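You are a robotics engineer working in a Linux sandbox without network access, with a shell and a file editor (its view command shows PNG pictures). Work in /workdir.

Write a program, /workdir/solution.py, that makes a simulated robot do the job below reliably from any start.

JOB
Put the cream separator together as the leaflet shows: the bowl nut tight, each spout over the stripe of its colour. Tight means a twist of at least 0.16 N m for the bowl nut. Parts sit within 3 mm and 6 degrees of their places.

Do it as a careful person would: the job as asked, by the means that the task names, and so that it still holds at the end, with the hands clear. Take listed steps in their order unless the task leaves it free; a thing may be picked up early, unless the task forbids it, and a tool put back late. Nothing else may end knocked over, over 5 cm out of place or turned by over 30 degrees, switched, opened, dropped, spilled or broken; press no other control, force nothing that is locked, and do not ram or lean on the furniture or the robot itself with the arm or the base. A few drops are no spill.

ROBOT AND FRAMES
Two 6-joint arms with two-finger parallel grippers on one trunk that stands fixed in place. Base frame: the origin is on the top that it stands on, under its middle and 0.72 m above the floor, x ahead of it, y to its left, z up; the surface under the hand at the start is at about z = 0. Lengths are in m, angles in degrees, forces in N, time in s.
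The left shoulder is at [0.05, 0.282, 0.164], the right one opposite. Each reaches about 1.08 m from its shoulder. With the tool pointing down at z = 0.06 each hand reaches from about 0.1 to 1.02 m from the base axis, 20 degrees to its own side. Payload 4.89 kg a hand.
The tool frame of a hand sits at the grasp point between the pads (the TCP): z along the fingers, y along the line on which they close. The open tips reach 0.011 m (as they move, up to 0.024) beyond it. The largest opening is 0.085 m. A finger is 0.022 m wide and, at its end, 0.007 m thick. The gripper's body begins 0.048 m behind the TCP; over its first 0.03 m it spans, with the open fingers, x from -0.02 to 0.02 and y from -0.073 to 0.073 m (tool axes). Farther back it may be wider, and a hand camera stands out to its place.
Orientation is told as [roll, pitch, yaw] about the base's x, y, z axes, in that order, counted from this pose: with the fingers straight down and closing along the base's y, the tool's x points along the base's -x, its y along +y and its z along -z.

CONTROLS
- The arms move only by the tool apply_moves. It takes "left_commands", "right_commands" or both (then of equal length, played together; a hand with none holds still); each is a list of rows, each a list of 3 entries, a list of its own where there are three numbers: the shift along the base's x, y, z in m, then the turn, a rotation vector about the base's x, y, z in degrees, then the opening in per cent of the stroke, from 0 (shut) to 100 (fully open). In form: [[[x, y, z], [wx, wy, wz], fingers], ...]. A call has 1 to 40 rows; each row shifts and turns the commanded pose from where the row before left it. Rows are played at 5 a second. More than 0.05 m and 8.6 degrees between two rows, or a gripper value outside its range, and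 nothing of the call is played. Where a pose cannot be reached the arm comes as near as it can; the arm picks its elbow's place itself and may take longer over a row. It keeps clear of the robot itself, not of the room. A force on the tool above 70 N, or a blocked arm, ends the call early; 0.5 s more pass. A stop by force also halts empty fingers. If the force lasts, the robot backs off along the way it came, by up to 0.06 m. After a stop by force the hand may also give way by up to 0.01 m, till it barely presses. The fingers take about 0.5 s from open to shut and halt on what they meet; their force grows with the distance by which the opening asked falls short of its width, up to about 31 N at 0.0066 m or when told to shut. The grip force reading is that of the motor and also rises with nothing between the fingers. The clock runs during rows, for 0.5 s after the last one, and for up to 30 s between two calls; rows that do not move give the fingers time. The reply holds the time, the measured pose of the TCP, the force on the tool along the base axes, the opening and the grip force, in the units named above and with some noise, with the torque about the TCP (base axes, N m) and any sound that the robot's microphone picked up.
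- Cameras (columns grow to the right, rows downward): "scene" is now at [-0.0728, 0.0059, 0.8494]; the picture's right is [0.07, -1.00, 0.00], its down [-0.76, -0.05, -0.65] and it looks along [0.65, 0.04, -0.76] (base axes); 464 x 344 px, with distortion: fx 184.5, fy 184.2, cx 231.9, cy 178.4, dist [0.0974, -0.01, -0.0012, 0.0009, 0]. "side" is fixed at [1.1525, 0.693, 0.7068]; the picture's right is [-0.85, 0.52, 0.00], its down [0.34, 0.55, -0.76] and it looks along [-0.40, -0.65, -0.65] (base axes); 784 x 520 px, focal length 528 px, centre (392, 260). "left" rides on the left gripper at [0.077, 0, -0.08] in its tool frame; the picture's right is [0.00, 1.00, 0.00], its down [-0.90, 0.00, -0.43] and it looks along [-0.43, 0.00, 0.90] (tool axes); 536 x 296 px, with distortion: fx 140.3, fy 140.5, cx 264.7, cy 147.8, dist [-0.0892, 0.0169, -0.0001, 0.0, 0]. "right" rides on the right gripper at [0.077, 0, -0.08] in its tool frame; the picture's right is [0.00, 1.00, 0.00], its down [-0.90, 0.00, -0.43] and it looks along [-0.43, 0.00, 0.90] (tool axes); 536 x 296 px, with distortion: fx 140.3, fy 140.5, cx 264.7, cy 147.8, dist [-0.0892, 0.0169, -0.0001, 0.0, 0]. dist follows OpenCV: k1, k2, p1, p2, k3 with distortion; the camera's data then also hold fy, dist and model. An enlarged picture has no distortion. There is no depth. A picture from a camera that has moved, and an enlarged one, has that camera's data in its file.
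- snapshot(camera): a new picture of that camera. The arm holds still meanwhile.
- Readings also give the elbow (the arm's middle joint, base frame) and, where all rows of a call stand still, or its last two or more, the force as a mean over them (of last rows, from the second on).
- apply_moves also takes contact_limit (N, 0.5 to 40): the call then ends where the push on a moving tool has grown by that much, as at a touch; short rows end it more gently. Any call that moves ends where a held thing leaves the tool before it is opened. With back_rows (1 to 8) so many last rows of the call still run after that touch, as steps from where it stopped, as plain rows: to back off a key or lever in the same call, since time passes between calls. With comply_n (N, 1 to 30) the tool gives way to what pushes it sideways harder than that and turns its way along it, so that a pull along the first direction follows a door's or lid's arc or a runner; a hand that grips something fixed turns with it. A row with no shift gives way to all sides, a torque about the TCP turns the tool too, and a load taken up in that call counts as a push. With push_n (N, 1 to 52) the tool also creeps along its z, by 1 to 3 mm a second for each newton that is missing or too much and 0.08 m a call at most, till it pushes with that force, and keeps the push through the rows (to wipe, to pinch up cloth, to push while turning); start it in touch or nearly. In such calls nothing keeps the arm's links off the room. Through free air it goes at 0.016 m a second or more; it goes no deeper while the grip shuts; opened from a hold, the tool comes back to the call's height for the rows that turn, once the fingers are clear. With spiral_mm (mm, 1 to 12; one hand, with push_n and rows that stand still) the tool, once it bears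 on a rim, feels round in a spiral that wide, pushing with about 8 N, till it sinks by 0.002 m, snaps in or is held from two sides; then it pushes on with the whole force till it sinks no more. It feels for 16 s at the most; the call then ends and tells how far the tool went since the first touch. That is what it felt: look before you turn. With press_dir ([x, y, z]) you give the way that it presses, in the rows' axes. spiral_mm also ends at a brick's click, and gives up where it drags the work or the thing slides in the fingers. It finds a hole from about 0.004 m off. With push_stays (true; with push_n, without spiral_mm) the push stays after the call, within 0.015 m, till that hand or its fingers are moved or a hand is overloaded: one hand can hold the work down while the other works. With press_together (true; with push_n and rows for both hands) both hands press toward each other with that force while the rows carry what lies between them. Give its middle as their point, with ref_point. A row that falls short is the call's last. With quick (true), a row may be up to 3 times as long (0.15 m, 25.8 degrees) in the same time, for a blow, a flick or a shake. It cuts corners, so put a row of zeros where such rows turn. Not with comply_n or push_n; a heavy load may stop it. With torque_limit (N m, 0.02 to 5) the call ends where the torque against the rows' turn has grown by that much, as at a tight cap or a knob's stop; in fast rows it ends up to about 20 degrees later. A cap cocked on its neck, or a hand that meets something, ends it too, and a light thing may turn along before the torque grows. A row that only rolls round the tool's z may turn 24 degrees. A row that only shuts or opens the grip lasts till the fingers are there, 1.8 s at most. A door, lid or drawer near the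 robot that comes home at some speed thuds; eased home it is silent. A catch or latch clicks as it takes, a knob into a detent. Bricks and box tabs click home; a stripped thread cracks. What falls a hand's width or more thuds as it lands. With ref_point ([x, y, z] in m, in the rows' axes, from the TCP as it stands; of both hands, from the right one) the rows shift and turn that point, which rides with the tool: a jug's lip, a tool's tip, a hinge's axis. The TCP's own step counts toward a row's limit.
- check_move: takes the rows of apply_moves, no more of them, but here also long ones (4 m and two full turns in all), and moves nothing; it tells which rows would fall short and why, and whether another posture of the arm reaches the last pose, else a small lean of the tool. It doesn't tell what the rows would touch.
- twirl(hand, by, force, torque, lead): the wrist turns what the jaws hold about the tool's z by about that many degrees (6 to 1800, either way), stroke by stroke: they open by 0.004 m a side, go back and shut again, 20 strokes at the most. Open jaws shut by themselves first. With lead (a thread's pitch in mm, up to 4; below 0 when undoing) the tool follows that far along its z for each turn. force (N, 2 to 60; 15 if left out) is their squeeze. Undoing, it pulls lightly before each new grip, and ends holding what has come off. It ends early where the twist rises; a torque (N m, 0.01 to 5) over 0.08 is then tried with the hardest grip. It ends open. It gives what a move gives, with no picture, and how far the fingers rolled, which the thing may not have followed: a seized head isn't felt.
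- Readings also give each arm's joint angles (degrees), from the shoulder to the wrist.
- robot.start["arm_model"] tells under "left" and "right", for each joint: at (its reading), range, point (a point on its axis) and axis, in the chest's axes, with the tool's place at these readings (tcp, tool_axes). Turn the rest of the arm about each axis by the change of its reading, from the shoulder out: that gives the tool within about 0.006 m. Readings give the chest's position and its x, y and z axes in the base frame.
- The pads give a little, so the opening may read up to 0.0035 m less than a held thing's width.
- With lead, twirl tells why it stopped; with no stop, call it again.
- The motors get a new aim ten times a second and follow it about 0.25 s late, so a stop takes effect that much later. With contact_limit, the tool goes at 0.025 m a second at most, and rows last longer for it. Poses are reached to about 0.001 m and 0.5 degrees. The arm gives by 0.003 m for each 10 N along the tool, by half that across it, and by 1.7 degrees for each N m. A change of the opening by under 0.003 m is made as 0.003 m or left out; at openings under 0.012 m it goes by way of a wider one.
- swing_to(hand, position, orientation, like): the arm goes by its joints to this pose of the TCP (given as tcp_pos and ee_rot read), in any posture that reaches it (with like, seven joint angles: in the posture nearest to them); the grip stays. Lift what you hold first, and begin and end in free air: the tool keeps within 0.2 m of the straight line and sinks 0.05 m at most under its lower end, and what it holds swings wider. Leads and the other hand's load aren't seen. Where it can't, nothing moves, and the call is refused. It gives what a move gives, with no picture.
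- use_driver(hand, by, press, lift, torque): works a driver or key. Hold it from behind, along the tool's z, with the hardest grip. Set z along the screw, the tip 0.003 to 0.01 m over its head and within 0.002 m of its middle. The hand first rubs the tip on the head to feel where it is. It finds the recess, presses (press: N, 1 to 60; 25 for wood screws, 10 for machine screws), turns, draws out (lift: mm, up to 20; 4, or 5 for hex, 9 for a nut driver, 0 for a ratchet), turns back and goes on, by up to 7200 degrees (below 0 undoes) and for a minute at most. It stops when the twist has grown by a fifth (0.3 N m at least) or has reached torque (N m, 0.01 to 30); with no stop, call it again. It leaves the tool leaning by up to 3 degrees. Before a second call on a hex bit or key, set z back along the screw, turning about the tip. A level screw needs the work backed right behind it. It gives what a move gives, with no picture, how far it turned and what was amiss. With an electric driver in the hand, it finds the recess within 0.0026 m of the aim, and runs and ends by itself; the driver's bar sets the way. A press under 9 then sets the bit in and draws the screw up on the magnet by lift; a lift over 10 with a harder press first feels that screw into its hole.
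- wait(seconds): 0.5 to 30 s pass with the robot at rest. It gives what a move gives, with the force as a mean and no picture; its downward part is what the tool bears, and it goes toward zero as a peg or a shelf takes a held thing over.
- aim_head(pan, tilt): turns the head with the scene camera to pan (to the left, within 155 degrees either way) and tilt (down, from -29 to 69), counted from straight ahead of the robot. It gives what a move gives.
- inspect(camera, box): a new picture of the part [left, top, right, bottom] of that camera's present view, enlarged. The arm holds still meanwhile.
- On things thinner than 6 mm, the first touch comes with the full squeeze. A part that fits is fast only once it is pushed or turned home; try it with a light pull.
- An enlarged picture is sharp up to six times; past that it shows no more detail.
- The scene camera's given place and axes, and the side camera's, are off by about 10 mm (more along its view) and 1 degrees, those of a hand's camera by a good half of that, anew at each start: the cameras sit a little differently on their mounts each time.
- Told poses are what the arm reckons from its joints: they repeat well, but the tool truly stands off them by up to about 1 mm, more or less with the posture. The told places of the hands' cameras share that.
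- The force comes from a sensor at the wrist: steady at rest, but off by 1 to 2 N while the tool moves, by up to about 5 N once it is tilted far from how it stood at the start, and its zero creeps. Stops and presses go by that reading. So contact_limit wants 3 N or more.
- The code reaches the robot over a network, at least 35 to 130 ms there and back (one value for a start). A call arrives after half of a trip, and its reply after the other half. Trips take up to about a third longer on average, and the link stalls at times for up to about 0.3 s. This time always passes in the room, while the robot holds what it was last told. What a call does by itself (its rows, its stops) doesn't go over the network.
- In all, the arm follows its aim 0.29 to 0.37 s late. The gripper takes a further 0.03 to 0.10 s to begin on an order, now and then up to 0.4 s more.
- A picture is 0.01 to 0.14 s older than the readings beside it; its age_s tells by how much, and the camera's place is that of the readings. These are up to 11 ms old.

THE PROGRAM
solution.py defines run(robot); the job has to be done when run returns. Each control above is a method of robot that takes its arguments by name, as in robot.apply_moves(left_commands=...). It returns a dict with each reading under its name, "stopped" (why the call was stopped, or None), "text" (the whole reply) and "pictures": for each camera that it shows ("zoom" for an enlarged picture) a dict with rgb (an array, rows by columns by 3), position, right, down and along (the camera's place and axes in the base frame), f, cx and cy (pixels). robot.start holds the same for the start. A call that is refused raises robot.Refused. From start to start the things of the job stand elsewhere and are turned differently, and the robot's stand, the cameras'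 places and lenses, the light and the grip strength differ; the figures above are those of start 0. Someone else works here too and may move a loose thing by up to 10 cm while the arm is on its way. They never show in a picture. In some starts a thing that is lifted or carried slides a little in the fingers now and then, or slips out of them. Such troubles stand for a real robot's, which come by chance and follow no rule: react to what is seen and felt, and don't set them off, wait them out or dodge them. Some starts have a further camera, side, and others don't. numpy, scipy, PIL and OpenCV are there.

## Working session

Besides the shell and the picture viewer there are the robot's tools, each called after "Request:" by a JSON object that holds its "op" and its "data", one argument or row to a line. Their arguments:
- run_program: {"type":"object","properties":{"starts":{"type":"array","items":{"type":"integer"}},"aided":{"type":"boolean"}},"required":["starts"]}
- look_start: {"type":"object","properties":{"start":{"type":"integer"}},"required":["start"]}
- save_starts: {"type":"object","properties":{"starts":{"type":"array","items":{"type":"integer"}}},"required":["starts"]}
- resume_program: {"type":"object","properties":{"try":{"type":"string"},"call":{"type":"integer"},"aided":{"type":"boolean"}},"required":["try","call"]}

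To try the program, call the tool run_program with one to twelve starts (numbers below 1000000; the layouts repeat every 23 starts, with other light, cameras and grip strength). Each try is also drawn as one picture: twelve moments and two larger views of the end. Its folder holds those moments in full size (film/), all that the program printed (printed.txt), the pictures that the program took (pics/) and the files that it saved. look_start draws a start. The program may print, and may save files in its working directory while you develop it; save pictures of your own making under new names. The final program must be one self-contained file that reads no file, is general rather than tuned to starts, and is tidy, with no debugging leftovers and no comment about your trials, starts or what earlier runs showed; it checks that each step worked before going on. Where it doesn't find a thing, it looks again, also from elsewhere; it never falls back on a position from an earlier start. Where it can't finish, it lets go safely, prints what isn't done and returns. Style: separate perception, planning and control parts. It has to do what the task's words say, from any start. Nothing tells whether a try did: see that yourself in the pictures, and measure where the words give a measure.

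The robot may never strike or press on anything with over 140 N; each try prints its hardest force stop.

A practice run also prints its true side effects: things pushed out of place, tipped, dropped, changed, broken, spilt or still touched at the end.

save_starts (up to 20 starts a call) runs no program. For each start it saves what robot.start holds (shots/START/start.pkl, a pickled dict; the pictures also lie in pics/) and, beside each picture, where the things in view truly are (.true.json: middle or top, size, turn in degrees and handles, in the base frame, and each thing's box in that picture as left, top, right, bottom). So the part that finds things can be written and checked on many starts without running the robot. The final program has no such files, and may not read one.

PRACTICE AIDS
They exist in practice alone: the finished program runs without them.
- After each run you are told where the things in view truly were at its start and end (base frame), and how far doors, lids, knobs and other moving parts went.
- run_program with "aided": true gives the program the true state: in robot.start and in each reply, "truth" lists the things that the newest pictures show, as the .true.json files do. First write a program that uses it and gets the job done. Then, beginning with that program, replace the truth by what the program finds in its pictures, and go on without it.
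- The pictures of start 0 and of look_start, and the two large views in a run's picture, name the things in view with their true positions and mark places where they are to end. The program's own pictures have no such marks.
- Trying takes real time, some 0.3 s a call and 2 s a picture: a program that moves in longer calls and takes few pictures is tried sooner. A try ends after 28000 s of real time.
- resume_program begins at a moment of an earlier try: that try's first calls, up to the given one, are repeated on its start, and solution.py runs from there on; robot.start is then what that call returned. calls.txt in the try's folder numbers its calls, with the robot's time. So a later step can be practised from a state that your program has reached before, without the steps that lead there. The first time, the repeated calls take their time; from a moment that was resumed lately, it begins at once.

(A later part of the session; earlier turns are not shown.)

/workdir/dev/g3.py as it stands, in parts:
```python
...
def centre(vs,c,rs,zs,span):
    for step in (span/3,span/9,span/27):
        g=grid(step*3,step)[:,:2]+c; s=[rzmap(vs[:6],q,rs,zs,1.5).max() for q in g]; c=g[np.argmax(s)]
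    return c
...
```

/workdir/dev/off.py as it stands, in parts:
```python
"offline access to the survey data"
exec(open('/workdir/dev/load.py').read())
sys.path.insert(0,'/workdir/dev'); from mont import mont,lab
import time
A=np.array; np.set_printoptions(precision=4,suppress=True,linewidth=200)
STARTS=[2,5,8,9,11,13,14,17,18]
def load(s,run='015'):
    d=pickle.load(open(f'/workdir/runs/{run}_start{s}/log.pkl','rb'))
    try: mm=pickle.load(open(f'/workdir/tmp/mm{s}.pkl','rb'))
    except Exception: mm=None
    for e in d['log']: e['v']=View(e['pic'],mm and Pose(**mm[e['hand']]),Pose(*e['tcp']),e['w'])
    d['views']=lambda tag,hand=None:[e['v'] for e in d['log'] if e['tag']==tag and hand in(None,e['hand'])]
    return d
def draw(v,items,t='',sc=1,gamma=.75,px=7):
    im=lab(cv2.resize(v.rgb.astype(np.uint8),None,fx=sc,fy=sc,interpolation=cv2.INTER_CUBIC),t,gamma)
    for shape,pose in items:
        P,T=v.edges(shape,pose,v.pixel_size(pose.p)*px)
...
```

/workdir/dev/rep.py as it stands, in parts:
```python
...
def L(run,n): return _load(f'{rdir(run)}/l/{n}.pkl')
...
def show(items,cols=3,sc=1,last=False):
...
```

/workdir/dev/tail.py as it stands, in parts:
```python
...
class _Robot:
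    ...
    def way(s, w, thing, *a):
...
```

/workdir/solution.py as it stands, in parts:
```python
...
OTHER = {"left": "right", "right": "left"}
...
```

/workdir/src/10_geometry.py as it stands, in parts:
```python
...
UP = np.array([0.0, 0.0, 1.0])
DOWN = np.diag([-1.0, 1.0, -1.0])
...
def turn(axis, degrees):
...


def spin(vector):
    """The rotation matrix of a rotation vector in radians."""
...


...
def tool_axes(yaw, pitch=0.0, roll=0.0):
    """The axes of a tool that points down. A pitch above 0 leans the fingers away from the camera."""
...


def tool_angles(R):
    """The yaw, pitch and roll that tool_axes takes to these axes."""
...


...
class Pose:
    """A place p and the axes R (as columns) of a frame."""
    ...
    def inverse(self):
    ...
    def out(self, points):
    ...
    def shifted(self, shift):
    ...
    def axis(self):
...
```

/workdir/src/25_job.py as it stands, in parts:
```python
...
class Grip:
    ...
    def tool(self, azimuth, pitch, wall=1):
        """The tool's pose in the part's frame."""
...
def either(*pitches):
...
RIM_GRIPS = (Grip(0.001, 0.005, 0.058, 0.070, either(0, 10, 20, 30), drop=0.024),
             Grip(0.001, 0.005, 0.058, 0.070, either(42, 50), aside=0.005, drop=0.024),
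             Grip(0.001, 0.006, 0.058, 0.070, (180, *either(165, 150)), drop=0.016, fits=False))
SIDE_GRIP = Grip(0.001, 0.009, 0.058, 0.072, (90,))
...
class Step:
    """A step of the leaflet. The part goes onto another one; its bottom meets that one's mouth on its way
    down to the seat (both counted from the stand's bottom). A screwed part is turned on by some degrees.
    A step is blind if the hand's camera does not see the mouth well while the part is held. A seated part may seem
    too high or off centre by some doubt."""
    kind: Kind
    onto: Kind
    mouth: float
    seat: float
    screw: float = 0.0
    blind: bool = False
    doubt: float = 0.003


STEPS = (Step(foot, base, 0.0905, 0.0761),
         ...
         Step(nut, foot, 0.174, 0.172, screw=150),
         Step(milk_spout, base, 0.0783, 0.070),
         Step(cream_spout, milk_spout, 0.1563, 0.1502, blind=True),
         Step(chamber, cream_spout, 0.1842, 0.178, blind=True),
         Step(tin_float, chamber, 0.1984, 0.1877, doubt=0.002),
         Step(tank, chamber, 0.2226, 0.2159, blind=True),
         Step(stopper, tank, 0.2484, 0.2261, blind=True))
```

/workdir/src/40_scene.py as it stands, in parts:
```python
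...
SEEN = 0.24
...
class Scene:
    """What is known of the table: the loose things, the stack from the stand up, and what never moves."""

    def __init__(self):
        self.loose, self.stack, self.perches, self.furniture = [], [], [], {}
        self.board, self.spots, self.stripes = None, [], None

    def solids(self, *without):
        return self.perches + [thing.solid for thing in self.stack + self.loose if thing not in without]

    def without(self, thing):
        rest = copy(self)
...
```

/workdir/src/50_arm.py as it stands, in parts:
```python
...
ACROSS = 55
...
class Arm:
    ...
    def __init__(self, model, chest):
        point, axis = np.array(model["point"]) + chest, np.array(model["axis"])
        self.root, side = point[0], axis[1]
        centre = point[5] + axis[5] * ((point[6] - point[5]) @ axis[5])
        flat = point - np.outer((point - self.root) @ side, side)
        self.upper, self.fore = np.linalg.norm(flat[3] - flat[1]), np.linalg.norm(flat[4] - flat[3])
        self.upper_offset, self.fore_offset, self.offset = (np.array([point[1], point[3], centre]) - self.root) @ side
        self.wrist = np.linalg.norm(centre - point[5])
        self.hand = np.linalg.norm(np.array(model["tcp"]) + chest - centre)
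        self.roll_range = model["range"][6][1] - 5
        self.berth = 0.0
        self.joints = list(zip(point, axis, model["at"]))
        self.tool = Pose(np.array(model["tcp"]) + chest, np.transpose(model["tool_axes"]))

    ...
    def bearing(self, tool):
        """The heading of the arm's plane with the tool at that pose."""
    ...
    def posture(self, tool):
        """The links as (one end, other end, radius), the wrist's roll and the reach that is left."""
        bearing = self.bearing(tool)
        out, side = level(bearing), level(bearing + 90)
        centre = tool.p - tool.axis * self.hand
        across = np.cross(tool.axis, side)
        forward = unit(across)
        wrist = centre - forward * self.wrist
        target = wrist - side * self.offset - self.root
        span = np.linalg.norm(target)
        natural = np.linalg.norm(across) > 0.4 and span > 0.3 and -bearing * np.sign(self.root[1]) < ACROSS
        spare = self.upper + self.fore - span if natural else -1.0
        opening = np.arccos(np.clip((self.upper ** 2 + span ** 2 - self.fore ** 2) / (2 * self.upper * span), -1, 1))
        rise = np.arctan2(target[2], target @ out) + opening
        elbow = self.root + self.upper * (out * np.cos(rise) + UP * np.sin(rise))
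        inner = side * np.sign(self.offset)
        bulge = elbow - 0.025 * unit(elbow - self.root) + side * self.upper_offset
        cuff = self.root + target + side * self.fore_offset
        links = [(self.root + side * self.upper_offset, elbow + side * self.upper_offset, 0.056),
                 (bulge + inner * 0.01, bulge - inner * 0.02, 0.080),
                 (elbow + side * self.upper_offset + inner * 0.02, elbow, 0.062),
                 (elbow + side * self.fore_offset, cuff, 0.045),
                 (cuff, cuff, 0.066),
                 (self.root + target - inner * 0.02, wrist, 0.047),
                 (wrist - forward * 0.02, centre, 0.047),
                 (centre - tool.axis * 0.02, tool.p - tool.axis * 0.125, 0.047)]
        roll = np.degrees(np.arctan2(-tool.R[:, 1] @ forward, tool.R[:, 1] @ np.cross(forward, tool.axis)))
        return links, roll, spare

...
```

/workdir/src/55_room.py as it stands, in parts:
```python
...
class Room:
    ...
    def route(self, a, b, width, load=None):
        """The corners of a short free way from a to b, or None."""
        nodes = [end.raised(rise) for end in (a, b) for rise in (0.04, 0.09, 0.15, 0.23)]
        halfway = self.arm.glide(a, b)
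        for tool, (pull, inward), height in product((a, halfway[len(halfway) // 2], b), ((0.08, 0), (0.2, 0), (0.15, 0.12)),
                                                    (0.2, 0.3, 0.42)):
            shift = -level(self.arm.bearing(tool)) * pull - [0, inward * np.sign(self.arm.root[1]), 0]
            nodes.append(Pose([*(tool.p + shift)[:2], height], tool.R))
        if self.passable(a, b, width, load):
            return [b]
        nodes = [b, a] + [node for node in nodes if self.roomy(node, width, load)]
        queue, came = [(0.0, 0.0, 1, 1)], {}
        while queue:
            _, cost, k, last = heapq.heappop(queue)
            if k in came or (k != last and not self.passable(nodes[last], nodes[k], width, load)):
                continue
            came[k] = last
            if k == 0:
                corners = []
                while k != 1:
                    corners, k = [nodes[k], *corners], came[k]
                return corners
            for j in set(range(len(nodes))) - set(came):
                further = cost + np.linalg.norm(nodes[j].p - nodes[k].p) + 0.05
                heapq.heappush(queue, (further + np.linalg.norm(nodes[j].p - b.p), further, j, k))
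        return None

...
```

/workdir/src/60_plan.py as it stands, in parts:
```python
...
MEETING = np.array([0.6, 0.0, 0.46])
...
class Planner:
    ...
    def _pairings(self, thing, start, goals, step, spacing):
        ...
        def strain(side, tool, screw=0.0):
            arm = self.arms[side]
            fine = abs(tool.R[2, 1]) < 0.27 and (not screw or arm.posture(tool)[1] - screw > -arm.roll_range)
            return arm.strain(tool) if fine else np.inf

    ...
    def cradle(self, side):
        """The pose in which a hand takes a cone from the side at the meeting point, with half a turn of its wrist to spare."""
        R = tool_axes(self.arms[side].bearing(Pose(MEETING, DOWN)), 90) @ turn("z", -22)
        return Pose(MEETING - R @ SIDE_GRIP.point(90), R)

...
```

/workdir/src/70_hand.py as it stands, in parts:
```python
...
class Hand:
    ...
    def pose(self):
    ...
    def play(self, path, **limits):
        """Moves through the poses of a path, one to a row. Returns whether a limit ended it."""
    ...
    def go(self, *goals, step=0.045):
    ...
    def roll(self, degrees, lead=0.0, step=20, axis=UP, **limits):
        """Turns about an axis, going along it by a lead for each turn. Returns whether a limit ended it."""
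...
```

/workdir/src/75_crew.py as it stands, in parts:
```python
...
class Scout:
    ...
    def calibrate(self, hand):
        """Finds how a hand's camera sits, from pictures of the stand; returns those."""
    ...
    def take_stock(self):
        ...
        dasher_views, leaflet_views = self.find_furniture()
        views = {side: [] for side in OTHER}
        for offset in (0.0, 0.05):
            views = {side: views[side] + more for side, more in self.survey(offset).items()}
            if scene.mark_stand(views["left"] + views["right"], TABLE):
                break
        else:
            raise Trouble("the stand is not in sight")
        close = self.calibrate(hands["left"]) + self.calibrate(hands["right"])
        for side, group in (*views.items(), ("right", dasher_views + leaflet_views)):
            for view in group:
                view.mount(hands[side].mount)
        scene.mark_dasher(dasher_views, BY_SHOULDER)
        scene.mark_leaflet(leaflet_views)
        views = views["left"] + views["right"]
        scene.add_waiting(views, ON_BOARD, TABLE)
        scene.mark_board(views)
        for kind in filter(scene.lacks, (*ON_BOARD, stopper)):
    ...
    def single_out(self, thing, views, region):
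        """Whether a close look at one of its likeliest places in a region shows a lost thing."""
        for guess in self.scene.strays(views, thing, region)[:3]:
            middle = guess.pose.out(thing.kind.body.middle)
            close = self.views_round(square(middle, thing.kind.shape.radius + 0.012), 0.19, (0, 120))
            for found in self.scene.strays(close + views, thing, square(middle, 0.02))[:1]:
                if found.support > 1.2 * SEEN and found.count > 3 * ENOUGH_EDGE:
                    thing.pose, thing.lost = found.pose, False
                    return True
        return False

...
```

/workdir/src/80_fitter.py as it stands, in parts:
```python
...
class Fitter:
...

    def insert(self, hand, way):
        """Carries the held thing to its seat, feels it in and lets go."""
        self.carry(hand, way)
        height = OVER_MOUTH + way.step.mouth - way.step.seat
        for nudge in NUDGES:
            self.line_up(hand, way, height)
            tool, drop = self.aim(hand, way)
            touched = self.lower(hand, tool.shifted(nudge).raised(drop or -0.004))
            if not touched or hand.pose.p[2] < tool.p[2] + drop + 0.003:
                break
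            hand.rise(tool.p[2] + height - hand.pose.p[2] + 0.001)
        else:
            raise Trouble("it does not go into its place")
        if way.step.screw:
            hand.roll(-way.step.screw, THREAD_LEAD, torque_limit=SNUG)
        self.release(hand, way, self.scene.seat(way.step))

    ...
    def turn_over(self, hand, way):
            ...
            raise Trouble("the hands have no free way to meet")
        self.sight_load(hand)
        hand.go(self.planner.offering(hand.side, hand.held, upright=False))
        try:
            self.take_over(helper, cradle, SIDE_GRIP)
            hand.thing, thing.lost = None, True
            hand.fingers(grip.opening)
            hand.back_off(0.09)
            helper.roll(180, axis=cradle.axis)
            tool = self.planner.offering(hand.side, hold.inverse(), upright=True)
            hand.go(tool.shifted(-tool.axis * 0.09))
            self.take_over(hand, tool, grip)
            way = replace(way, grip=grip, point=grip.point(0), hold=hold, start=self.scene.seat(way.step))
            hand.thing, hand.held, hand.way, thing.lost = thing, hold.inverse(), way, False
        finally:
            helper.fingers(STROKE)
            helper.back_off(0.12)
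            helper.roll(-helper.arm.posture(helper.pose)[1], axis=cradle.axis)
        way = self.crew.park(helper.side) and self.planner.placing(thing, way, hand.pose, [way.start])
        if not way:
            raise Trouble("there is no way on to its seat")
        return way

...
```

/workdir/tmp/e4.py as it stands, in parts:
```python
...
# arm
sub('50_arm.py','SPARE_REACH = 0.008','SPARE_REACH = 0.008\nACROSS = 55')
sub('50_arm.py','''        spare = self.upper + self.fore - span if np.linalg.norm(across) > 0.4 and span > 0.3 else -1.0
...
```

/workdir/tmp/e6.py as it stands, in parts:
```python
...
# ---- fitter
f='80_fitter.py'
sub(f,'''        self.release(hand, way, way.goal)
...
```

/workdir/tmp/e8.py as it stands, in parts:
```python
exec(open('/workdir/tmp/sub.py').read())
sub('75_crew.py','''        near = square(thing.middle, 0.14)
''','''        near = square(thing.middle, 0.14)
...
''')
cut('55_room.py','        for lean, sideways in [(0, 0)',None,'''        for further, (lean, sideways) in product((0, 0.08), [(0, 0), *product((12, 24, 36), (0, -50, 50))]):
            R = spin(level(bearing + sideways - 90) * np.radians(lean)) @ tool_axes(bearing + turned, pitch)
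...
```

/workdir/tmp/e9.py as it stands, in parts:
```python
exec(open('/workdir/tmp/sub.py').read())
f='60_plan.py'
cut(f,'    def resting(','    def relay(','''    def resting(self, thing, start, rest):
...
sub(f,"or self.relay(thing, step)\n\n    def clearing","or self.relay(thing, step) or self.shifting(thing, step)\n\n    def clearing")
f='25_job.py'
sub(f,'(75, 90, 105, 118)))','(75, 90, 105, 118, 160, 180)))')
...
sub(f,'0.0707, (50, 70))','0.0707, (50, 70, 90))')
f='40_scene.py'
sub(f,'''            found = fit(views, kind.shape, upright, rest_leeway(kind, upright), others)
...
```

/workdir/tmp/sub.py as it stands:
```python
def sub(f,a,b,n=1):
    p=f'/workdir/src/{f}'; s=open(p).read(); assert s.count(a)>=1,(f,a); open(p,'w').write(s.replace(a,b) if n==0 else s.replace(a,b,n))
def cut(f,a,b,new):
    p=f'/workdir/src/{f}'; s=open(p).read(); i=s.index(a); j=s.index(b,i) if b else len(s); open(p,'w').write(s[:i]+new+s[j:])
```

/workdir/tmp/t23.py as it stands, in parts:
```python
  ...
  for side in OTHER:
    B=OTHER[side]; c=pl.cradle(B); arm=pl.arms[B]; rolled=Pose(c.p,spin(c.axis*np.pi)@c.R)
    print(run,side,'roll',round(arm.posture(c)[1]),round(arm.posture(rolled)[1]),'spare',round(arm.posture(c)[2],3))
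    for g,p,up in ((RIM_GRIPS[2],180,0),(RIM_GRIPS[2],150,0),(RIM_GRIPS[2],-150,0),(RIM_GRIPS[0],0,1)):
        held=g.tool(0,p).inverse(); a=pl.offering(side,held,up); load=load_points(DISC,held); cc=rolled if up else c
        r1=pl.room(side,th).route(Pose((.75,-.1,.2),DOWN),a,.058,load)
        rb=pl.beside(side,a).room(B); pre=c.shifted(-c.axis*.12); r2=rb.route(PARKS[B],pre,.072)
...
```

```bash
cd /workdir; grep -nE "====|clearing|relay|HOOD|hood|!!!!" runs/027_start87/dev.txt | cut -c1-190 | head -50
```

```text
36:  53  131.1 ==== 0 fitting the bowl foot
42:  58  157.5   L7 confirm HOOD s0.73 n168 d(0.1,0.3,-0.3) a0.0 tilt0.0 | true(-1.7,0.0,0.2) tilt 0
54:  67  175.3 !!!! INJECT carry 1
55:  67  175.3 !!!! it slipped out of the fingers
70:  86  234.1   L15 confirm HOOD s0.71 n499 d(0.2,-0.1,-0.5) a0.0 tilt0.0 | true(-1.8,0.4,0.5) tilt 0
78:  86  234.1 relay bowl foot NONE [4.9s]
81:  86  234.1 fitting bowl hood right [ 0. -0.  0.]>[ 0. -0.  0.] from (682.9,-331.3,10.0) t0>0 drop 0.000 c0.0,0.0 [0.6s]
82:  86  234.1 clearing bowl hood right [-75.   0.  -0.]>[-75.  -0.   0.] from (717.8,-459.4,9.7) t0>0 drop 0.000 c0.0,0.0 [1.2s]
86:  90  254.5   L18 confirm HOOD s0.73 n569 d(-1.2,-0.0,-0.2) a0.0 tilt0.0 | true(-0.6,0.4,0.7) tilt 0
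95:  93  260.2   L26 confirm HOOD s0.78 n548 d(0.4,-0.3,0.3) a0.0 tilt0.0 | true(-1.0,0.7,0.5) tilt 0
104: 102  276.2   L27 confirm HOOD s0.13 n614 d(-3.2,8.5,1.6) a0.0 tilt0.0 | true(2.3,-6.2,8.5) tilt 19
105: 102  276.2 confirm bowl hood False [0.1s]
106: 102  276.2 !!!! the bowl hood is not where it was
111: 109  291.8 strays L28 bowl hood 3v s0.66 n563 (687.3,-338.8,21.7) tilt 18 | true(-1.1,0.7,0.1) tilt 19 ; s0.26 n459 (560.8,-239.4,38.2) tilt 89 ; s0.23 n500 (705.5,-379.6,1.5) tilt 0 [1
114: 113  310.9 strays L29 bowl hood 5v s0.67 n1393 (687.3,-339.3,21.5) tilt 19 | true(-1.1,1.0,0.4) tilt 19 ; s0.18 n1433 (696.1,-295.4,25.2) tilt 30 [6.4s]
124: 123  348.8   L33 confirm HOOD s0.69 n515 d(-1.0,-0.4,0.7) a0.2 tilt18.6 | true(-0.1,1.4,-0.4) tilt 19
131: 128  360.7   L36 confirm HOOD s0.71 n203 d(0.9,0.7,-0.9) a0.6 tilt18.1 | true(-0.9,1.0,0.5) tilt 19
150: 143  381.8 ==== 1 fitting the rubber ring
174: 162  414.8 ==== 2 fitting the distributor
202: 182  446.7 ==== 3 fitting the cone disc
228: 200  479.5 ==== 4 fitting the cone disc
252: 217  509.5 ==== 5 fitting the cone disc
275: 234  542.3 ==== 6 fitting the cone disc
298: 251  573.8 ==== 7 fitting the cone disc
311: 261  592.0 !!!! INJECT lift 0
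312: 261  592.0 !!!! it slipped out of the fingers
343: 291  655.3 ==== 8 fitting the cone disc
364: 308  685.6 ==== 9 fitting the cone disc
383: 325  714.3 ==== 10 fitting the cone disc
401: 342  742.8 ==== 11 fitting the green top cone
406: 346  748.5   L151 confirm HOOD s0.10 n240 d(6.1,-8.8,1.8) a2.3 tilt20.3 | true(-34.1,75.8,-11.8) tilt 121
407: 346  748.5 confirm bowl hood False [0.1s]
408: 347  748.5   L152 confirm HOOD s0.08 n580 d(-8.9,1.3,-0.9) a0.3 tilt18.4 | true(-20.3,66.2,-9.5) tilt 121
409: 347  748.5 confirm bowl hood False [0.1s]
410: 347  748.5 !!!! the bowl hood has been moved
415: 354  764.6 strays L153 bowl hood 3v s0.60 n430 (670.7,-283.6,56.1) tilt 120 | true(0.6,-0.1,1.7) tilt 121 ; s0.26 n449 (645.6,-255.2,47.7) tilt 88 ; s0.19 n523 (665.4,-268.4,48.3) tilt 
418: 358  787.9 strays L154 bowl hood 5v s0.60 n1102 (670.7,-284.2,58.1) tilt 120 | true(-0.1,0.0,-0.0) tilt 121 ; s0.19 n1146 (646.2,-262.9,57.4) tilt 119 ; s0.14 n1126 (660.4,-273.6,56.6) 
439: 378  824.6 ==== 12 fitting the bowl hood
440: 378  824.6 fitting bowl hood NONE [0.4s]
441: 378  824.6 fitting bowl hood right [ 0. -0.  0.]>[ 0. -0.  0.] from (682.9,-331.3,10.0) t0>0 drop 0.000 c0.0,0.0 [0.7s]
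442: 378  824.6 fitting bowl hood right [ 0. -0.  0.]>[ 0. -0.  0.] from (682.9,-421.3,10.0) t0>0 drop 0.000 c0.0,0.0 [0.8s]
443: 378  824.6 fitting bowl hood right [ 0. -0.  0.]>[ 0. -0.  0.] from (832.9,-331.3,10.0) t0>0 drop 0.000 c0.0,0.0 [0.7s]
444: 378  824.6 fitting bowl hood right [15. -0.  0.]>[15. -0.  0.] from (862.9,-121.3,10.0) t0>0 drop 0.000 c0.0,0.0 [0.5s]
445: 378  824.6 fitting bowl hood right [ 0. 10.  0.]>[ 0. 10.  0.] from (922.9,-331.3,10.0) t0>0 drop 0.000 c0.0,0.0 [0.8s]
446: 378  824.6 relay bowl hood NONE [24.2s]
447: 378  824.6 fitting bowl hood right [ 0. -0.  0.]>[ 0. -0.  0.] from (682.9,-331.3,10.0) t0>0 drop 0.000 c0.0,0.0 [0.7s]
448: 378  824.6 fitting bowl hood right [ 0. -0.  0.]>[ 0. -0.  0.] from (682.9,-421.3,10.0) t0>0 drop 0.000 c0.0,0.0 [0.8s]
449: 378  824.6 fitting bowl hood right [ 0. -0.  0.]>[ 0. -0.  0.] from (832.9,-331.3,10.0) t0>0 drop 0.000 c0.0,0.0 [0.7s]
450: 378  824.6 fitting bowl hood right [15. -0.  0.]>[15. -0.  0.] from (862.9,-121.3,10.0) t0>0 drop 0.000 c0.0,0.0 [0.4s]
451: 378  824.6 fitting bowl hood right [ 0. 10.  0.]>[ 0. 10.  0.] from (922.9,-331.3,10.0) t0>0 drop 0.000 c0.0,0.0 [0.8s]
```

```bash
cd /workdir; for d in runs/027_*; do grep -h "strays L.* stopper" $d/dev.txt | sed -E 's/ +/ /g; s/ ; .*//' | cut -c1-110 | head -4 | tr '\n' '#'; echo; done; grep -h "confirm STOPPER" runs/02[3457]_*/dev.txt | grep -oE " s0\.[0-9]+" | sort | uniq -c | tr '\n' ' '
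```

```text
 49 87.5 strays L4 stopper 12v s0.50 n160 (551.7,141.7,13.0) tilt 82 | true(-0.8,-0.2,-1.5) tilt 81# 53 126.5 strays L5 stopper 14v s0.53 n400 (550.9,142.8,10.0) tilt 81 | true(0.1,-1.1,0.5) tilt 81#
 49 87.0 strays L4 stopper 12v s0.49 n233 (531.7,103.0,3.4) tilt 75 | true(2.2,0.1,0.8) tilt 75# 53 125.8 strays L5 stopper 14v s0.55 n455 (532.1,101.7,2.9) tilt 75 | true(1.6,0.8,1.3) tilt 75#

 53 130.5 strays L6 stopper 12v s0.54 n167 (636.0,9.2,13.4) tilt 85 | true(-3.8,-5.1,1.8) tilt 84# 57 167.1 strays L7 stopper 14v s0.48 n406 (634.4,6.2,13.8) tilt 85 | true(-0.6,-0.0,1.6) tilt 84#
 49 86.0 strays L4 stopper 12v s0.39 n167 (542.9,162.8,1.6) tilt 74 | true(-1.0,-1.7,1.7) tilt 75# 53 124.9 strays L5 stopper 14v s0.46 n397 (542.4,160.0,2.8) tilt 75 | true(0.7,-0.7,1.7) tilt 75 [15.7s]#
 51 126.7 strays L6 stopper 10v s0.58 n167 (566.7,-120.7,12.4) tilt 84 | true(0.2,0.1,1.1) tilt 84# 55 163.4 strays L7 stopper 12v s0.61 n394 (567.1,-121.1,12.9) tilt 84 | true(-0.2,0.4,0.9) tilt 84#
 49 89.3 strays L4 stopper 12v s0.56 n218 (555.1,30.0,4.6) tilt 85 | true(1.9,-1.3,0.8) tilt 84# 53 128.3 strays L5 stopper 14v s0.52 n427 (557.2,29.8,4.6) tilt 85 | true(0.5,-1.0,1.1) tilt 84 [13.9s]#
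 49 93.1 strays L4 stopper 12v s0.54 n252 (669.1,-190.3,13.9) tilt 85 | true(-0.3,-0.5,1.5) tilt 84# 53 132.4 strays L5 stopper 14v s0.65 n496 (668.8,-190.7,14.2) tilt 85 | true(-0.2,-0.1,1.4) tilt 84 [20.7s]#
 49 90.0 strays L4 stopper 12v s0.51 n170 (539.8,159.4,4.9) tilt 77 | true(-0.4,-0.5,1.5) tilt 77# 53 129.0 strays L5 stopper 14v s0.42 n399 (540.1,156.8,5.8) tilt 78 | true(-0.9,1.9,1.4) tilt 77 [13.2s]#
 49 84.9 strays L4 stopper 12v s0.56 n171 (612.2,29.8,15.7) tilt 85 | true(0.8,-1.2,-0.1) tilt 84# 53 123.8 strays L5 stopper 14v s0.52 n406 (612.5,30.1,14.8) tilt 85 | true(0.4,-1.3,0.9) tilt 84# 351 665.4 strays L147 stopper 3v s0.67 n168 (585.9,50.2,16.8) tilt 94 | true(-0.3,-1.7,-0.6) tilt 94# 355 686.5 strays L148 stopper 5v s0.69 n391 (585.7,50.0,16.6) tilt 95 | true(-0.2,-1.5,-0.2) tilt 94#
 49 86.3 strays L4 stopper 12v s0.45 n175 (546.3,-10.6,4.5) tilt 75 | true(2.9,0.4,-0.3) tilt 75# 53 125.3 strays L5 stopper 14v s0.51 n410 (548.0,-9.4,3.8) tilt 75 | true(0.9,-0.7,0.6) tilt 75#
 49 92.0 strays L4 stopper 12v s0.57 n327 (650.7,-47.1,13.7) tilt 85 | true(0.3,0.4,1.4) tilt 84# 53 131.1 strays L5 stopper 14v s0.60 n559 (651.1,-47.4,13.8) tilt 85 | true(-0.2,0.6,1.4) tilt 84#
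      2  s0.09       1  s0.10       1  s0.13       2  s0.19       1  s0.22       1  s0.28       1  s0.40       1  s0.41       1  s0.42       1  s0.46       1  s0.47       1  s0.48       1  s0.49       5  s0.50       4  s0.51       6  s0.52       2  s0.53       7  s0.54      12  s0.55       5  s0.56      10  s0.57       6  s0.58       5  s0.59       9  s0.60       6  s0.61       6  s0.62       5  s0.63       4  s0.64       4  s0.65       6  s0.66       5  s0.67       3  s0.68       4  s0.69       1  s0.70       1  s0.72       2  s0.73       1  s0.74       1  s0.75       2  s0.77       3  s0.78 
```

```bash
cd /workdir; sed -n 50,84p runs/027_start87/dev.txt | cut -c1-330; cat > tmp/g2.py <<'E'
exec(open('/workdir/dev/rep.py').read())
_,views,sc,th,reg=L('027_start87',11); print(reg.low,reg.high,th.pose.p)
show([('027_start87',11)],cols=3)
E
python3 tmp/g2.py
```

```text
  64  169.5     r 1 (719.3,-323.8,198.2) [-0.2 -0.2 -0.2] w11.6 F[0.2, -0.4, -4.2] Mz0.0 
  65  171.6     r 6 (720.1,-323.1,217.7) [ -0.1 -43.4  -0.3] w11.6 F[0.6, -0.9, -3.0] Mz-0.1 
  66  173.2     r 3 (718.8,-323.7,218.0) [ -0.1 -43.5  -0.2] w24.0 F[1.4, 0.4, 1.1] Mz0.05  heard: thud
  67  175.3     r 7 (719.4,-323.7,217.8) [-0.1 -0.3  0. ] w0.0 F[0.3, 0.4, -0.3] Mz-0.01 
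  67  175.3 !!!! INJECT carry 1
  67  175.3 !!!! it slipped out of the fingers
  68  176.9     r 1 (719.5,-323.7,217.7) [-0.1 -0.3  0. ] w85.3 F[0.1, 0.3, 0.0] Mz-0.01 
  69  178.1     r 2 (704.2,-323.0,215.9) [-3.5  0.2 -0.1] w85.3 F[-0.5, 0.1, 1.0] Mz0.02 
  71  182.4     r 17 (697.4,-319.6,216.0) [116.8  -0.2  -0.2] w85.3 F[0.3, -0.1, 0.6] Mz0.0 
  73  189.7     r 32 (697.2,-326.1,216.1) [-1.238e+02 -1.000e-01  2.000e-01] w85.3 F[-0.4, 0.0, 0.4] Mz-0.03 
  74  189.7 strays L11 bowl foot 3v s0.64 n665 (672.8,-323.4,10.0) tilt 0 | true(-0.8,0.4,0.0) tilt 0 ; s0.24 n619 (559.1,-239.7,5.4) tilt 17 ; s0.32 n197 (718.2,-467.1,21.6) tilt 30 [12.2s]
  75  206.3     r 17 (700.3,-324.5,128.3) [-3.4  0.1  0.1] w85.3 F[-0.9, -0.2, 0.7] Mz0.0 
  77  210.4     r 16 (660.2,-299.0,128.1) [ 1.164e+02  1.000e-01 -2.000e-01] w85.3 F[0.7, -0.3, 0.7] Mz0.0 
  78  210.4 strays L12 bowl foot 5v s0.29 n1603 (672.8,-323.4,10.0) tilt 0 | true(32.2,-56.6,0.0) tilt 0 [4.9s]
  79  219.4     r 15 (579.4,-239.2,206.9) [ 5.1  0.  -0.1] w85.3 F[-0.4, -0.4, 0.8] Mz-0.01 
  81  223.7     r 17 (567.4,-233.8,205.3) [125.3  -0.    0. ] w85.3 F[0.6, -0.2, 0.5] Mz-0.01 
  82  223.7 strays L13 bowl foot 5v s0.20 n1533 (562.1,-231.7,6.6) tilt 18 | true(130.3,-141.0,5.7) tilt 0 ; s0.14 n961 (570.8,-207.2,40.9) tilt 110 [1.4s]
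  83  229.8     r 19 (744.0,-450.0,129.6) [-13.9   0.1   0.4] w85.3 F[-0.4, -0.1, 0.6] Mz0.0 
  85  234.1     r 17 (710.5,-416.0,129.4) [ 1.062e+02 -1.000e-01 -3.000e-01] w85.3 F[0.3, -0.5, 0.7] Mz0.01 
  86  234.1 strays L14 bowl foot 5v s0.29 n498 (717.1,-469.5,16.4) tilt 29 | true(-13.5,66.3,-0.4) tilt 0 ; s0.14 n680 (699.0,-431.1,46.8) tilt 109 [5.2s]
  86  234.1   L15 confirm HOOD s0.71 n499 d(0.2,-0.1,-0.5) a0.0 tilt0.0 | true(-1.8,0.4,0.5) tilt 0
  86  234.1   L16 confirm TOP_CONE s0.79 n362 d(0.7,2.2,-0.8) a0.0 tilt0.0 | true(-1.5,-0.7,1.6) tilt 0
  86  234.1   L17 confirm DISC s0.79 n195 d(0.9,2.1,-1.2) a0.0 tilt0.0 | true(-2.1,-0.9,0.5) tilt 0
  86  234.1 fitting bowl foot NONE [0.8s]
  86  234.1 fitting bowl foot right [ 0. -0.  0.]>[ 0. -0.  0.] from (682.9,-331.3,10.0) t0>0 drop 0.000 c0.0,0.0 [0.2s]
  86  234.1 fitting bowl foot right [ 0. -0.  0.]>[ 0. -0.  0.] from (772.9,-331.3,10.0) t0>0 drop 0.000 c0.0,0.0 [0.2s]
  86  234.1 fitting bowl foot right [15. -0.  0.]>[15. -0.  0.] from (862.9,-121.3,10.0) t0>0 drop 0.000 c0.0,0.0 [0.2s]
  86  234.1 fitting bowl foot right [15. 20.  0.]>[15. 20.  0.] from (862.9,28.7,10.0) t0>0 drop 0.000 c0.0,0.0 [0.2s]
  86  234.1 relay bowl foot NONE [4.9s]
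  86  234.1 fitting bowl foot right [ 60. -26. -13.]>[60. -0.  0.] from (717.1,-469.5,16.4) t29>0 drop 0.000 c0.0,0.0 [0.1s]
  86  234.1 fitting bowl foot right [ 60. -26. -13.]>[60. -0.  0.] from (717.1,-469.5,16.4) t29>0 drop 0.000 c0.0,0.0 [0.1s]
  86  234.1 fitting bowl hood right [ 0. -0.  0.]>[ 0. -0.  0.] from (682.9,-331.3,10.0) t0>0 drop 0.000 c0.0,0.0 [0.6s]
  86  234.1 clearing bowl hood right [-75.   0.  -0.]>[-75.  -0.   0.] from (717.8,-459.4,9.7) t0>0 drop 0.000 c0.0,0.0 [1.2s]
  87  247.8     r 2 (710.7,-416.0,137.1) [ 1.062e+02 -1.000e-01 -3.000e-01] w85.3 F[-0.4, -0.3, 0.5] Mz-0.01 
  88  248.9     r 1 (710.6,-416.0,137.1) [ 1.062e+02 -1.000e-01 -3.000e-01] w55.2 F[-0.6, -0.3, 0.5] Mz-0.01 
[ 0.5594 -0.4632  0.    ] [ 0.8394 -0.1832  0.05  ] [ 0.6664 -0.3234  0.0253]
```

View /workdir/tmp/a.png

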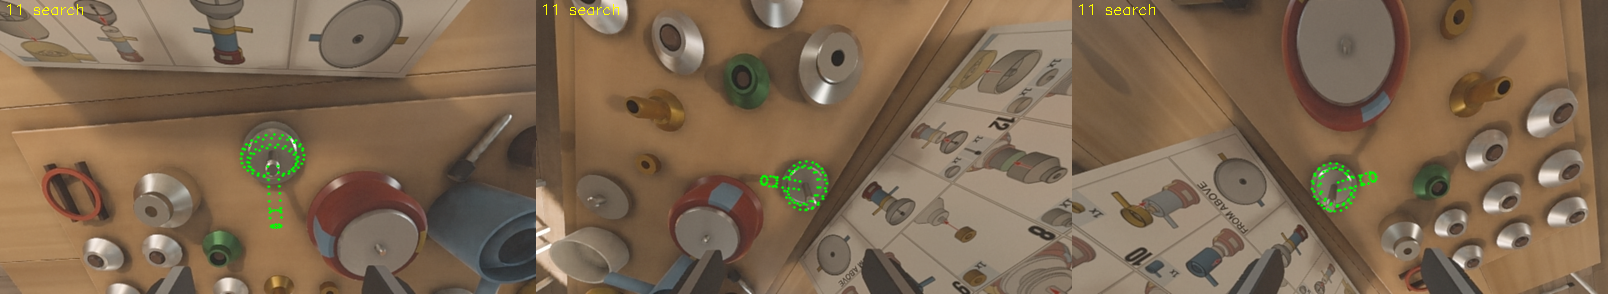

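```bash
cd /workdir; cat > tmp/e20.py <<'E'
exec(open('/workdir/tmp/sub.py').read())
sub('75_crew.py','found.support > 1.2 * SEEN and','found.support > 1.5 * SEEN and')
sub('75_crew.py','''        close = self.calibrate(hands["left"]) + self.calibrate(hands["right"])
''','''        close = []
        for hand in hands.values():
            close += self.calibrate(hand)
            scene.centre += scene.stack[0].pose.p / len(hands)
''')
sub('40_scene.py','''    """What is known of the table: the loose things, the stack from the stand up, and what never moves."""
''','''    """What is known of the table: the loose things, the stack from the stand up, and what never moves.
    The centre is the stand's place as both hands first found it."""
''')
sub('40_scene.py','self.board, self.spots, self.stripes = None, [], None','self.board, self.spots, self.stripes, self.centre = None, [], None, np.zeros(3)')
sub('25_job.py','''    too high or off centre by some doubt."""''','''    too high or off centre by some doubt, and may have play."""''')
sub('25_job.py','''    doubt: float = 0.003
''','''    doubt: float = 0.003
    play: bool = False
''')
sub('25_job.py','0.0783, 0.070)','0.0783, 0.070, play=True)')
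sub('25_job.py','0.1502, blind=True)','0.1502, blind=True, play=True)')
sub('25_job.py','0.178, blind=True)','0.178, blind=True, play=True)')
sub('25_job.py','0.2159, blind=True)','0.2159, blind=True, play=True)')
sub('80_fitter.py','''    def insert(self, hand, way):''','''    def centre(self, hand):
        """Draws a part that sits with play toward the stand's axis, so that the plays do not add up."""
        off = (self.scene.centre - hand.thing.pose.p) * [1, 1, 0]
        if np.linalg.norm(off) > 0.0012:
            hand.go(hand.pose.shifted(off * min(0.7, 0.0015 / np.linalg.norm(off))))

    def insert(self, hand, way):''')
sub('80_fitter.py','''        if way.step.screw:
            hand.roll(''','''        if way.step.play:
            self.centre(hand)
        if way.step.screw:
            hand.roll(''')
E
python3 tmp/e20.py; python3 tmp/t23.py 2>&1 | tail -40
```

```text
027_start48 [ 0.7957 -0.1673  0.0267] 179 r y-52>-75 p-31 c0.0,0.0 0.5
027_start76 [ 0.8011 -0.1751  0.0254] 179 r y-16>-15 p15 c0.0,0.0 0.3
027_start74 [ 0.7954 -0.1479  0.0261] 179 r y-29>-75 p-15 c0.0,0.0 0.3
027_start48 left roll 22 -158 spare 0.355
   180 [-63.  22.  -0.] 0.0 routes None 1 roomy True arm 0.025 mutual 3.0 6.3 9.0 rolling 11.2
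   150 [117. -52.  -0.] 0.5 routes None 1 roomy True arm 0.025 mutual -4.0 -2.2 -2.2 rolling 10.7
   -150 [-63.  52.  -0.] 0.0 routes 2 1 roomy True arm 0.025 mutual -4.0 -2.2 -2.2 rolling 10.7
   0 [-63.  22.  -0.] 0.0 routes 1 1 roomy True arm 0.026 mutual 3.0 6.3 10.0 rolling 12.2
   placing l y-29>0 p-15>-0 c0.0,0.9 0.1
027_start48 right roll 22 -158 spare 0.355
   180 [-117.   22.   -0.] inf routes None 1 roomy True arm 0.025 mutual 3.0 6.3 9.0 rolling 11.2
   150 [-117.   -8.    0.] 0.48 routes None 1 roomy True arm 0.025 mutual -4.0 -2.2 -2.2 rolling 10.7
   -150 [63.  8. -0.] 0.0 routes 2 1 roomy True arm 0.025 mutual -4.0 -2.2 -2.2 rolling 10.7
   0 [-117.   22.   -0.] inf routes None 1 roomy True arm 0.026 mutual 3.0 6.3 10.0 rolling 12.2
   placing NONE 2.0
027_start78 left roll 22 -158 spare 0.355
   180 [-63.  22.  -0.] 0.0 routes 1 1 roomy True arm 0.025 mutual 3.0 6.3 9.0 rolling 11.2
   150 [117. -52.   0.] 0.5 routes 2 1 roomy True arm 0.025 mutual -4.0 -2.2 -2.2 rolling 10.7
   -150 [-63.  52.  -0.] 0.0 routes 1 1 roomy True arm 0.025 mutual -4.0 -2.2 -2.2 rolling 10.7
   0 [-63.  22.  -0.] 0.0 routes 1 1 roomy True arm 0.026 mutual 3.0 6.3 10.0 rolling 12.2
   placing NONE 0.0
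027_start78 right roll 22 -158 spare 0.355
   180 [-117.   22.   -0.] inf routes None 1 roomy True arm 0.025 mutual 3.0 6.3 9.0 rolling 11.2
   150 [-117.   -8.   -0.] 0.48 routes 1 1 roomy True arm 0.025 mutual -4.0 -2.2 -2.2 rolling 10.7
   -150 [63.  8.  0.] 0.0 routes 1 1 roomy True arm 0.025 mutual -4.0 -2.2 -2.2 rolling 10.7
   0 [-117.   22.   -0.] inf routes None 1 roomy True arm 0.026 mutual 3.0 6.3 10.0 rolling 12.2
   placing NONE 1.7
027_start69 left roll 22 -158 spare 0.355
   180 [-63.  22.  -0.] 0.0 routes 1 1 roomy True arm 0.025 mutual 3.0 6.3 9.0 rolling 11.2
   150 [117. -52.   0.] 0.5 routes 2 1 roomy True arm 0.025 mutual -4.0 -2.2 -2.2 rolling 10.7
   -150 [-63.  52.  -0.] 0.0 routes 1 1 roomy True arm 0.025 mutual -4.0 -2.2 -2.2 rolling 10.7
   0 [-63.  22.  -0.] 0.0 routes 1 1 roomy True arm 0.026 mutual 3.0 6.3 10.0 rolling 12.2
   placing l y-29>0 p-15>-0 c0.0,0.9 0.1
027_start69 right roll 22 -158 spare 0.355
   180 [-117.   22.   -0.] inf routes None 1 roomy True arm 0.025 mutual 3.0 6.3 9.0 rolling 11.2
   150 [-117.   -8.   -0.] 0.48 routes 1 1 roomy True arm 0.025 mutual -4.0 -2.2 -2.2 rolling 10.7
   -150 [63.  8.  0.] 0.0 routes 1 1 roomy True arm 0.025 mutual -4.0 -2.2 -2.2 rolling 10.7
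   0 [-117.   22.   -0.] inf routes None 1 roomy True arm 0.026 mutual 3.0 6.3 10.0 rolling 12.2
   placing NONE 1.8
```

```bash
cd /workdir; cat > tmp/g3.py <<'E'
exec(open('/workdir/tmp/t22.py').read())
sc,pl,_=CK('027_start48',4)
for side in OTHER:
    arm=pl.arms[side]; print(side,arm.roll_range,arm.offset,arm.root)
    held=RIM_GRIPS[0].tool(0,0).inverse()
    cradle=pl.cradle(OTHER[side]); axis=-cradle.R[:,0]
    for way in (1,-1):
        R=Rotation.align_vectors([axis, way * cradle.axis], [held.axis, (0, 1, 0)])[0].as_matrix(); P=Pose(MEETING - R @ held.out(UP * SIDE_GRIP.height), R)
        print('  ',way,tool_angles(R).round(),P.axis.round(2),round(arm.bearing(P),1),[round(x,3) for x in arm.posture(P)[1:]])
    c=pl.cradle(side); print('  cradle',c.R.round(2).T.tolist(),[round(arm.posture(Pose(c.p,spin(c.axis*np.radians(x))@c.R))[1]) for x in (0,20,90,179)])
E
python3 tmp/g3.py
```

```text
left 170.0 -0.13397429 [0.06  0.42  0.164]
   1 [-63.  22.  -0.] [ 0.17 -0.34 -0.93] -21.0 [np.float64(-40.304), np.float64(0.114)]
   -1 [117. -22.   0.] [ 0.17 -0.34 -0.93] -21.0 [np.float64(139.696), np.float64(0.114)]
  cradle [[-0.17, -0.34, -0.93], [0.41, 0.83, -0.37], [0.89, -0.45, -0.0]] [22, 2, -68, -157]
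right 170.0 0.13400769999999995 [ 0.06  -0.42   0.164]
   1 [-117.   22.   -0.] [-0.17 -0.34 -0.93] 31.0 [np.float64(-149.471), np.float64(-0.057)]
   -1 [ 63. -22.   0.] [-0.17 -0.34 -0.93] 31.0 [np.float64(30.529), np.float64(-0.057)]
  cradle [[0.17, -0.34, -0.93], [-0.41, 0.83, -0.37], [0.89, 0.45, -0.0]] [22, 2, -68, -157]
```

```bash
cd /workdir; cat > tmp/e21.py <<'E'
exec(open('/workdir/tmp/sub.py').read())
sub('50_arm.py','''        self.berth = 0.0
''','''        self.outward, self.berth = np.sign(self.root[1]), 0.0
''')
sub('50_arm.py','-bearing * np.sign(self.root[1]) < ACROSS','-bearing * self.outward < ACROSS')
sub('55_room.py','inward * np.sign(self.arm.root[1])','inward * self.arm.outward')
sub('60_plan.py','''        R = tool_axes(self.arms[side].bearing(Pose(MEETING, DOWN)), 90) @ turn("z", -22)
''','''        arm = self.arms[side]
        R = tool_axes(arm.bearing(Pose(MEETING, DOWN)), 90) @ turn("z", 20 * arm.outward)
''')
sub('80_fitter.py','helper.roll(180, axis=cradle.axis)','helper.roll(-180 * helper.arm.outward, axis=helper.pose.axis)')
sub('80_fitter.py','helper.roll(-helper.arm.posture(helper.pose)[1], axis=cradle.axis)','helper.roll(helper.arm.posture(helper.pose)[1], axis=helper.pose.axis)')
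sub('25_job.py','(180, *either(165, 150))','(180, *either(168))')
E
python3 tmp/e21.py; sed -i 's/(RIM_GRIPS\[2\],150,0),(RIM_GRIPS\[2\],-150,0)/(RIM_GRIPS[2],168,0),(RIM_GRIPS[2],-168,0)/; s/rolled=Pose(c.p,spin(c.axis\*np.pi)@c.R)/rolled=Pose(c.p,spin(-arm.outward*c.axis*3.14)@c.R)/; s/Pose((.75,-.1,.2),DOWN)/Pose((.75,-.05,.25),DOWN)/' tmp/t23.py;  python3 tmp/t23.py 2>&1 | tail -40 | head -27
```

```text
027_start48 [ 0.7957 -0.1673  0.0267] 179 r y128>90 p13 c0.0,0.0 0.3
027_start76 [ 0.8011 -0.1751  0.0254] 179 r y-16>-15 p12 c0.0,0.0 0.3
027_start74 [ 0.7954 -0.1479  0.0261] 179 r y-29>-90 p-12 c0.0,0.0 0.3
027_start48 left roll 20 -160 spare 0.355
   180 [-63.  20.  -0.] 0.0 routes 1 1 roomy True arm 0.025 mutual 3.0 6.3 9.0 rolling 11.2
   168 [-63.   8.  -0.] 0.0 routes 1 1 roomy True arm 0.025 mutual 0.5 3.9 5.4 rolling 10.8
   -168 [-63.  32.  -0.] 0.0 routes 1 1 roomy True arm 0.025 mutual 0.5 3.9 5.4 rolling 10.8
   0 [-63.  20.  -0.] 0.0 routes 1 1 roomy True arm 0.026 mutual 3.0 6.3 10.0 rolling 12.2
   placing l y-29>0 p-12>-0 c0.0,0.9 0.1
027_start48 right roll -20 160 spare 0.355
   180 [63. 20.  0.] 0.0 routes 1 1 roomy True arm 0.025 mutual 3.0 6.3 9.0 rolling 11.2
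   168 [63.  8.  0.] 0.0 routes 1 1 roomy True arm 0.025 mutual 0.5 3.9 5.4 rolling 10.8
   -168 [63. 32.  0.] 0.0 routes 1 1 roomy True arm 0.025 mutual 0.5 3.9 5.4 rolling 10.8
   0 [63. 20.  0.] 0.0 routes 1 1 roomy True arm 0.026 mutual 3.0 6.3 10.0 rolling 12.2
   placing r y-29>0 p-12>-0 c0.0,0.9 0.1
027_start78 left roll 20 -160 spare 0.355
   180 [-63.  20.  -0.] 0.0 routes 1 1 roomy True arm 0.025 mutual 3.0 6.3 9.0 rolling 11.2
   168 [-63.   8.   0.] 0.0 routes 1 1 roomy True arm 0.025 mutual 0.5 3.9 5.4 rolling 10.8
   -168 [-63.  32.  -0.] 0.0 routes 1 1 roomy True arm 0.025 mutual 0.5 3.9 5.4 rolling 10.8
   0 [-63.  20.  -0.] 0.0 routes 1 1 roomy True arm 0.026 mutual 3.0 6.3 10.0 rolling 12.2
   placing NONE 0.0
027_start78 right roll -20 160 spare 0.355
   180 [63. 20.  0.] 0.0 routes 1 1 roomy True arm 0.025 mutual 3.0 6.3 9.0 rolling 11.2
   168 [63.  8.  0.] 0.0 routes 1 1 roomy True arm 0.025 mutual 0.5 3.9 5.4 rolling 10.8
   -168 [63. 32.  0.] 0.0 routes 1 1 roomy True arm 0.025 mutual 0.5 3.9 5.4 rolling 10.8
   0 [63. 20.  0.] 0.0 routes 1 1 roomy True arm 0.026 mutual 3.0 6.3 10.0 rolling 12.2
   placing r y-29>0 p-12>-0 c0.0,0.9 0.1
```

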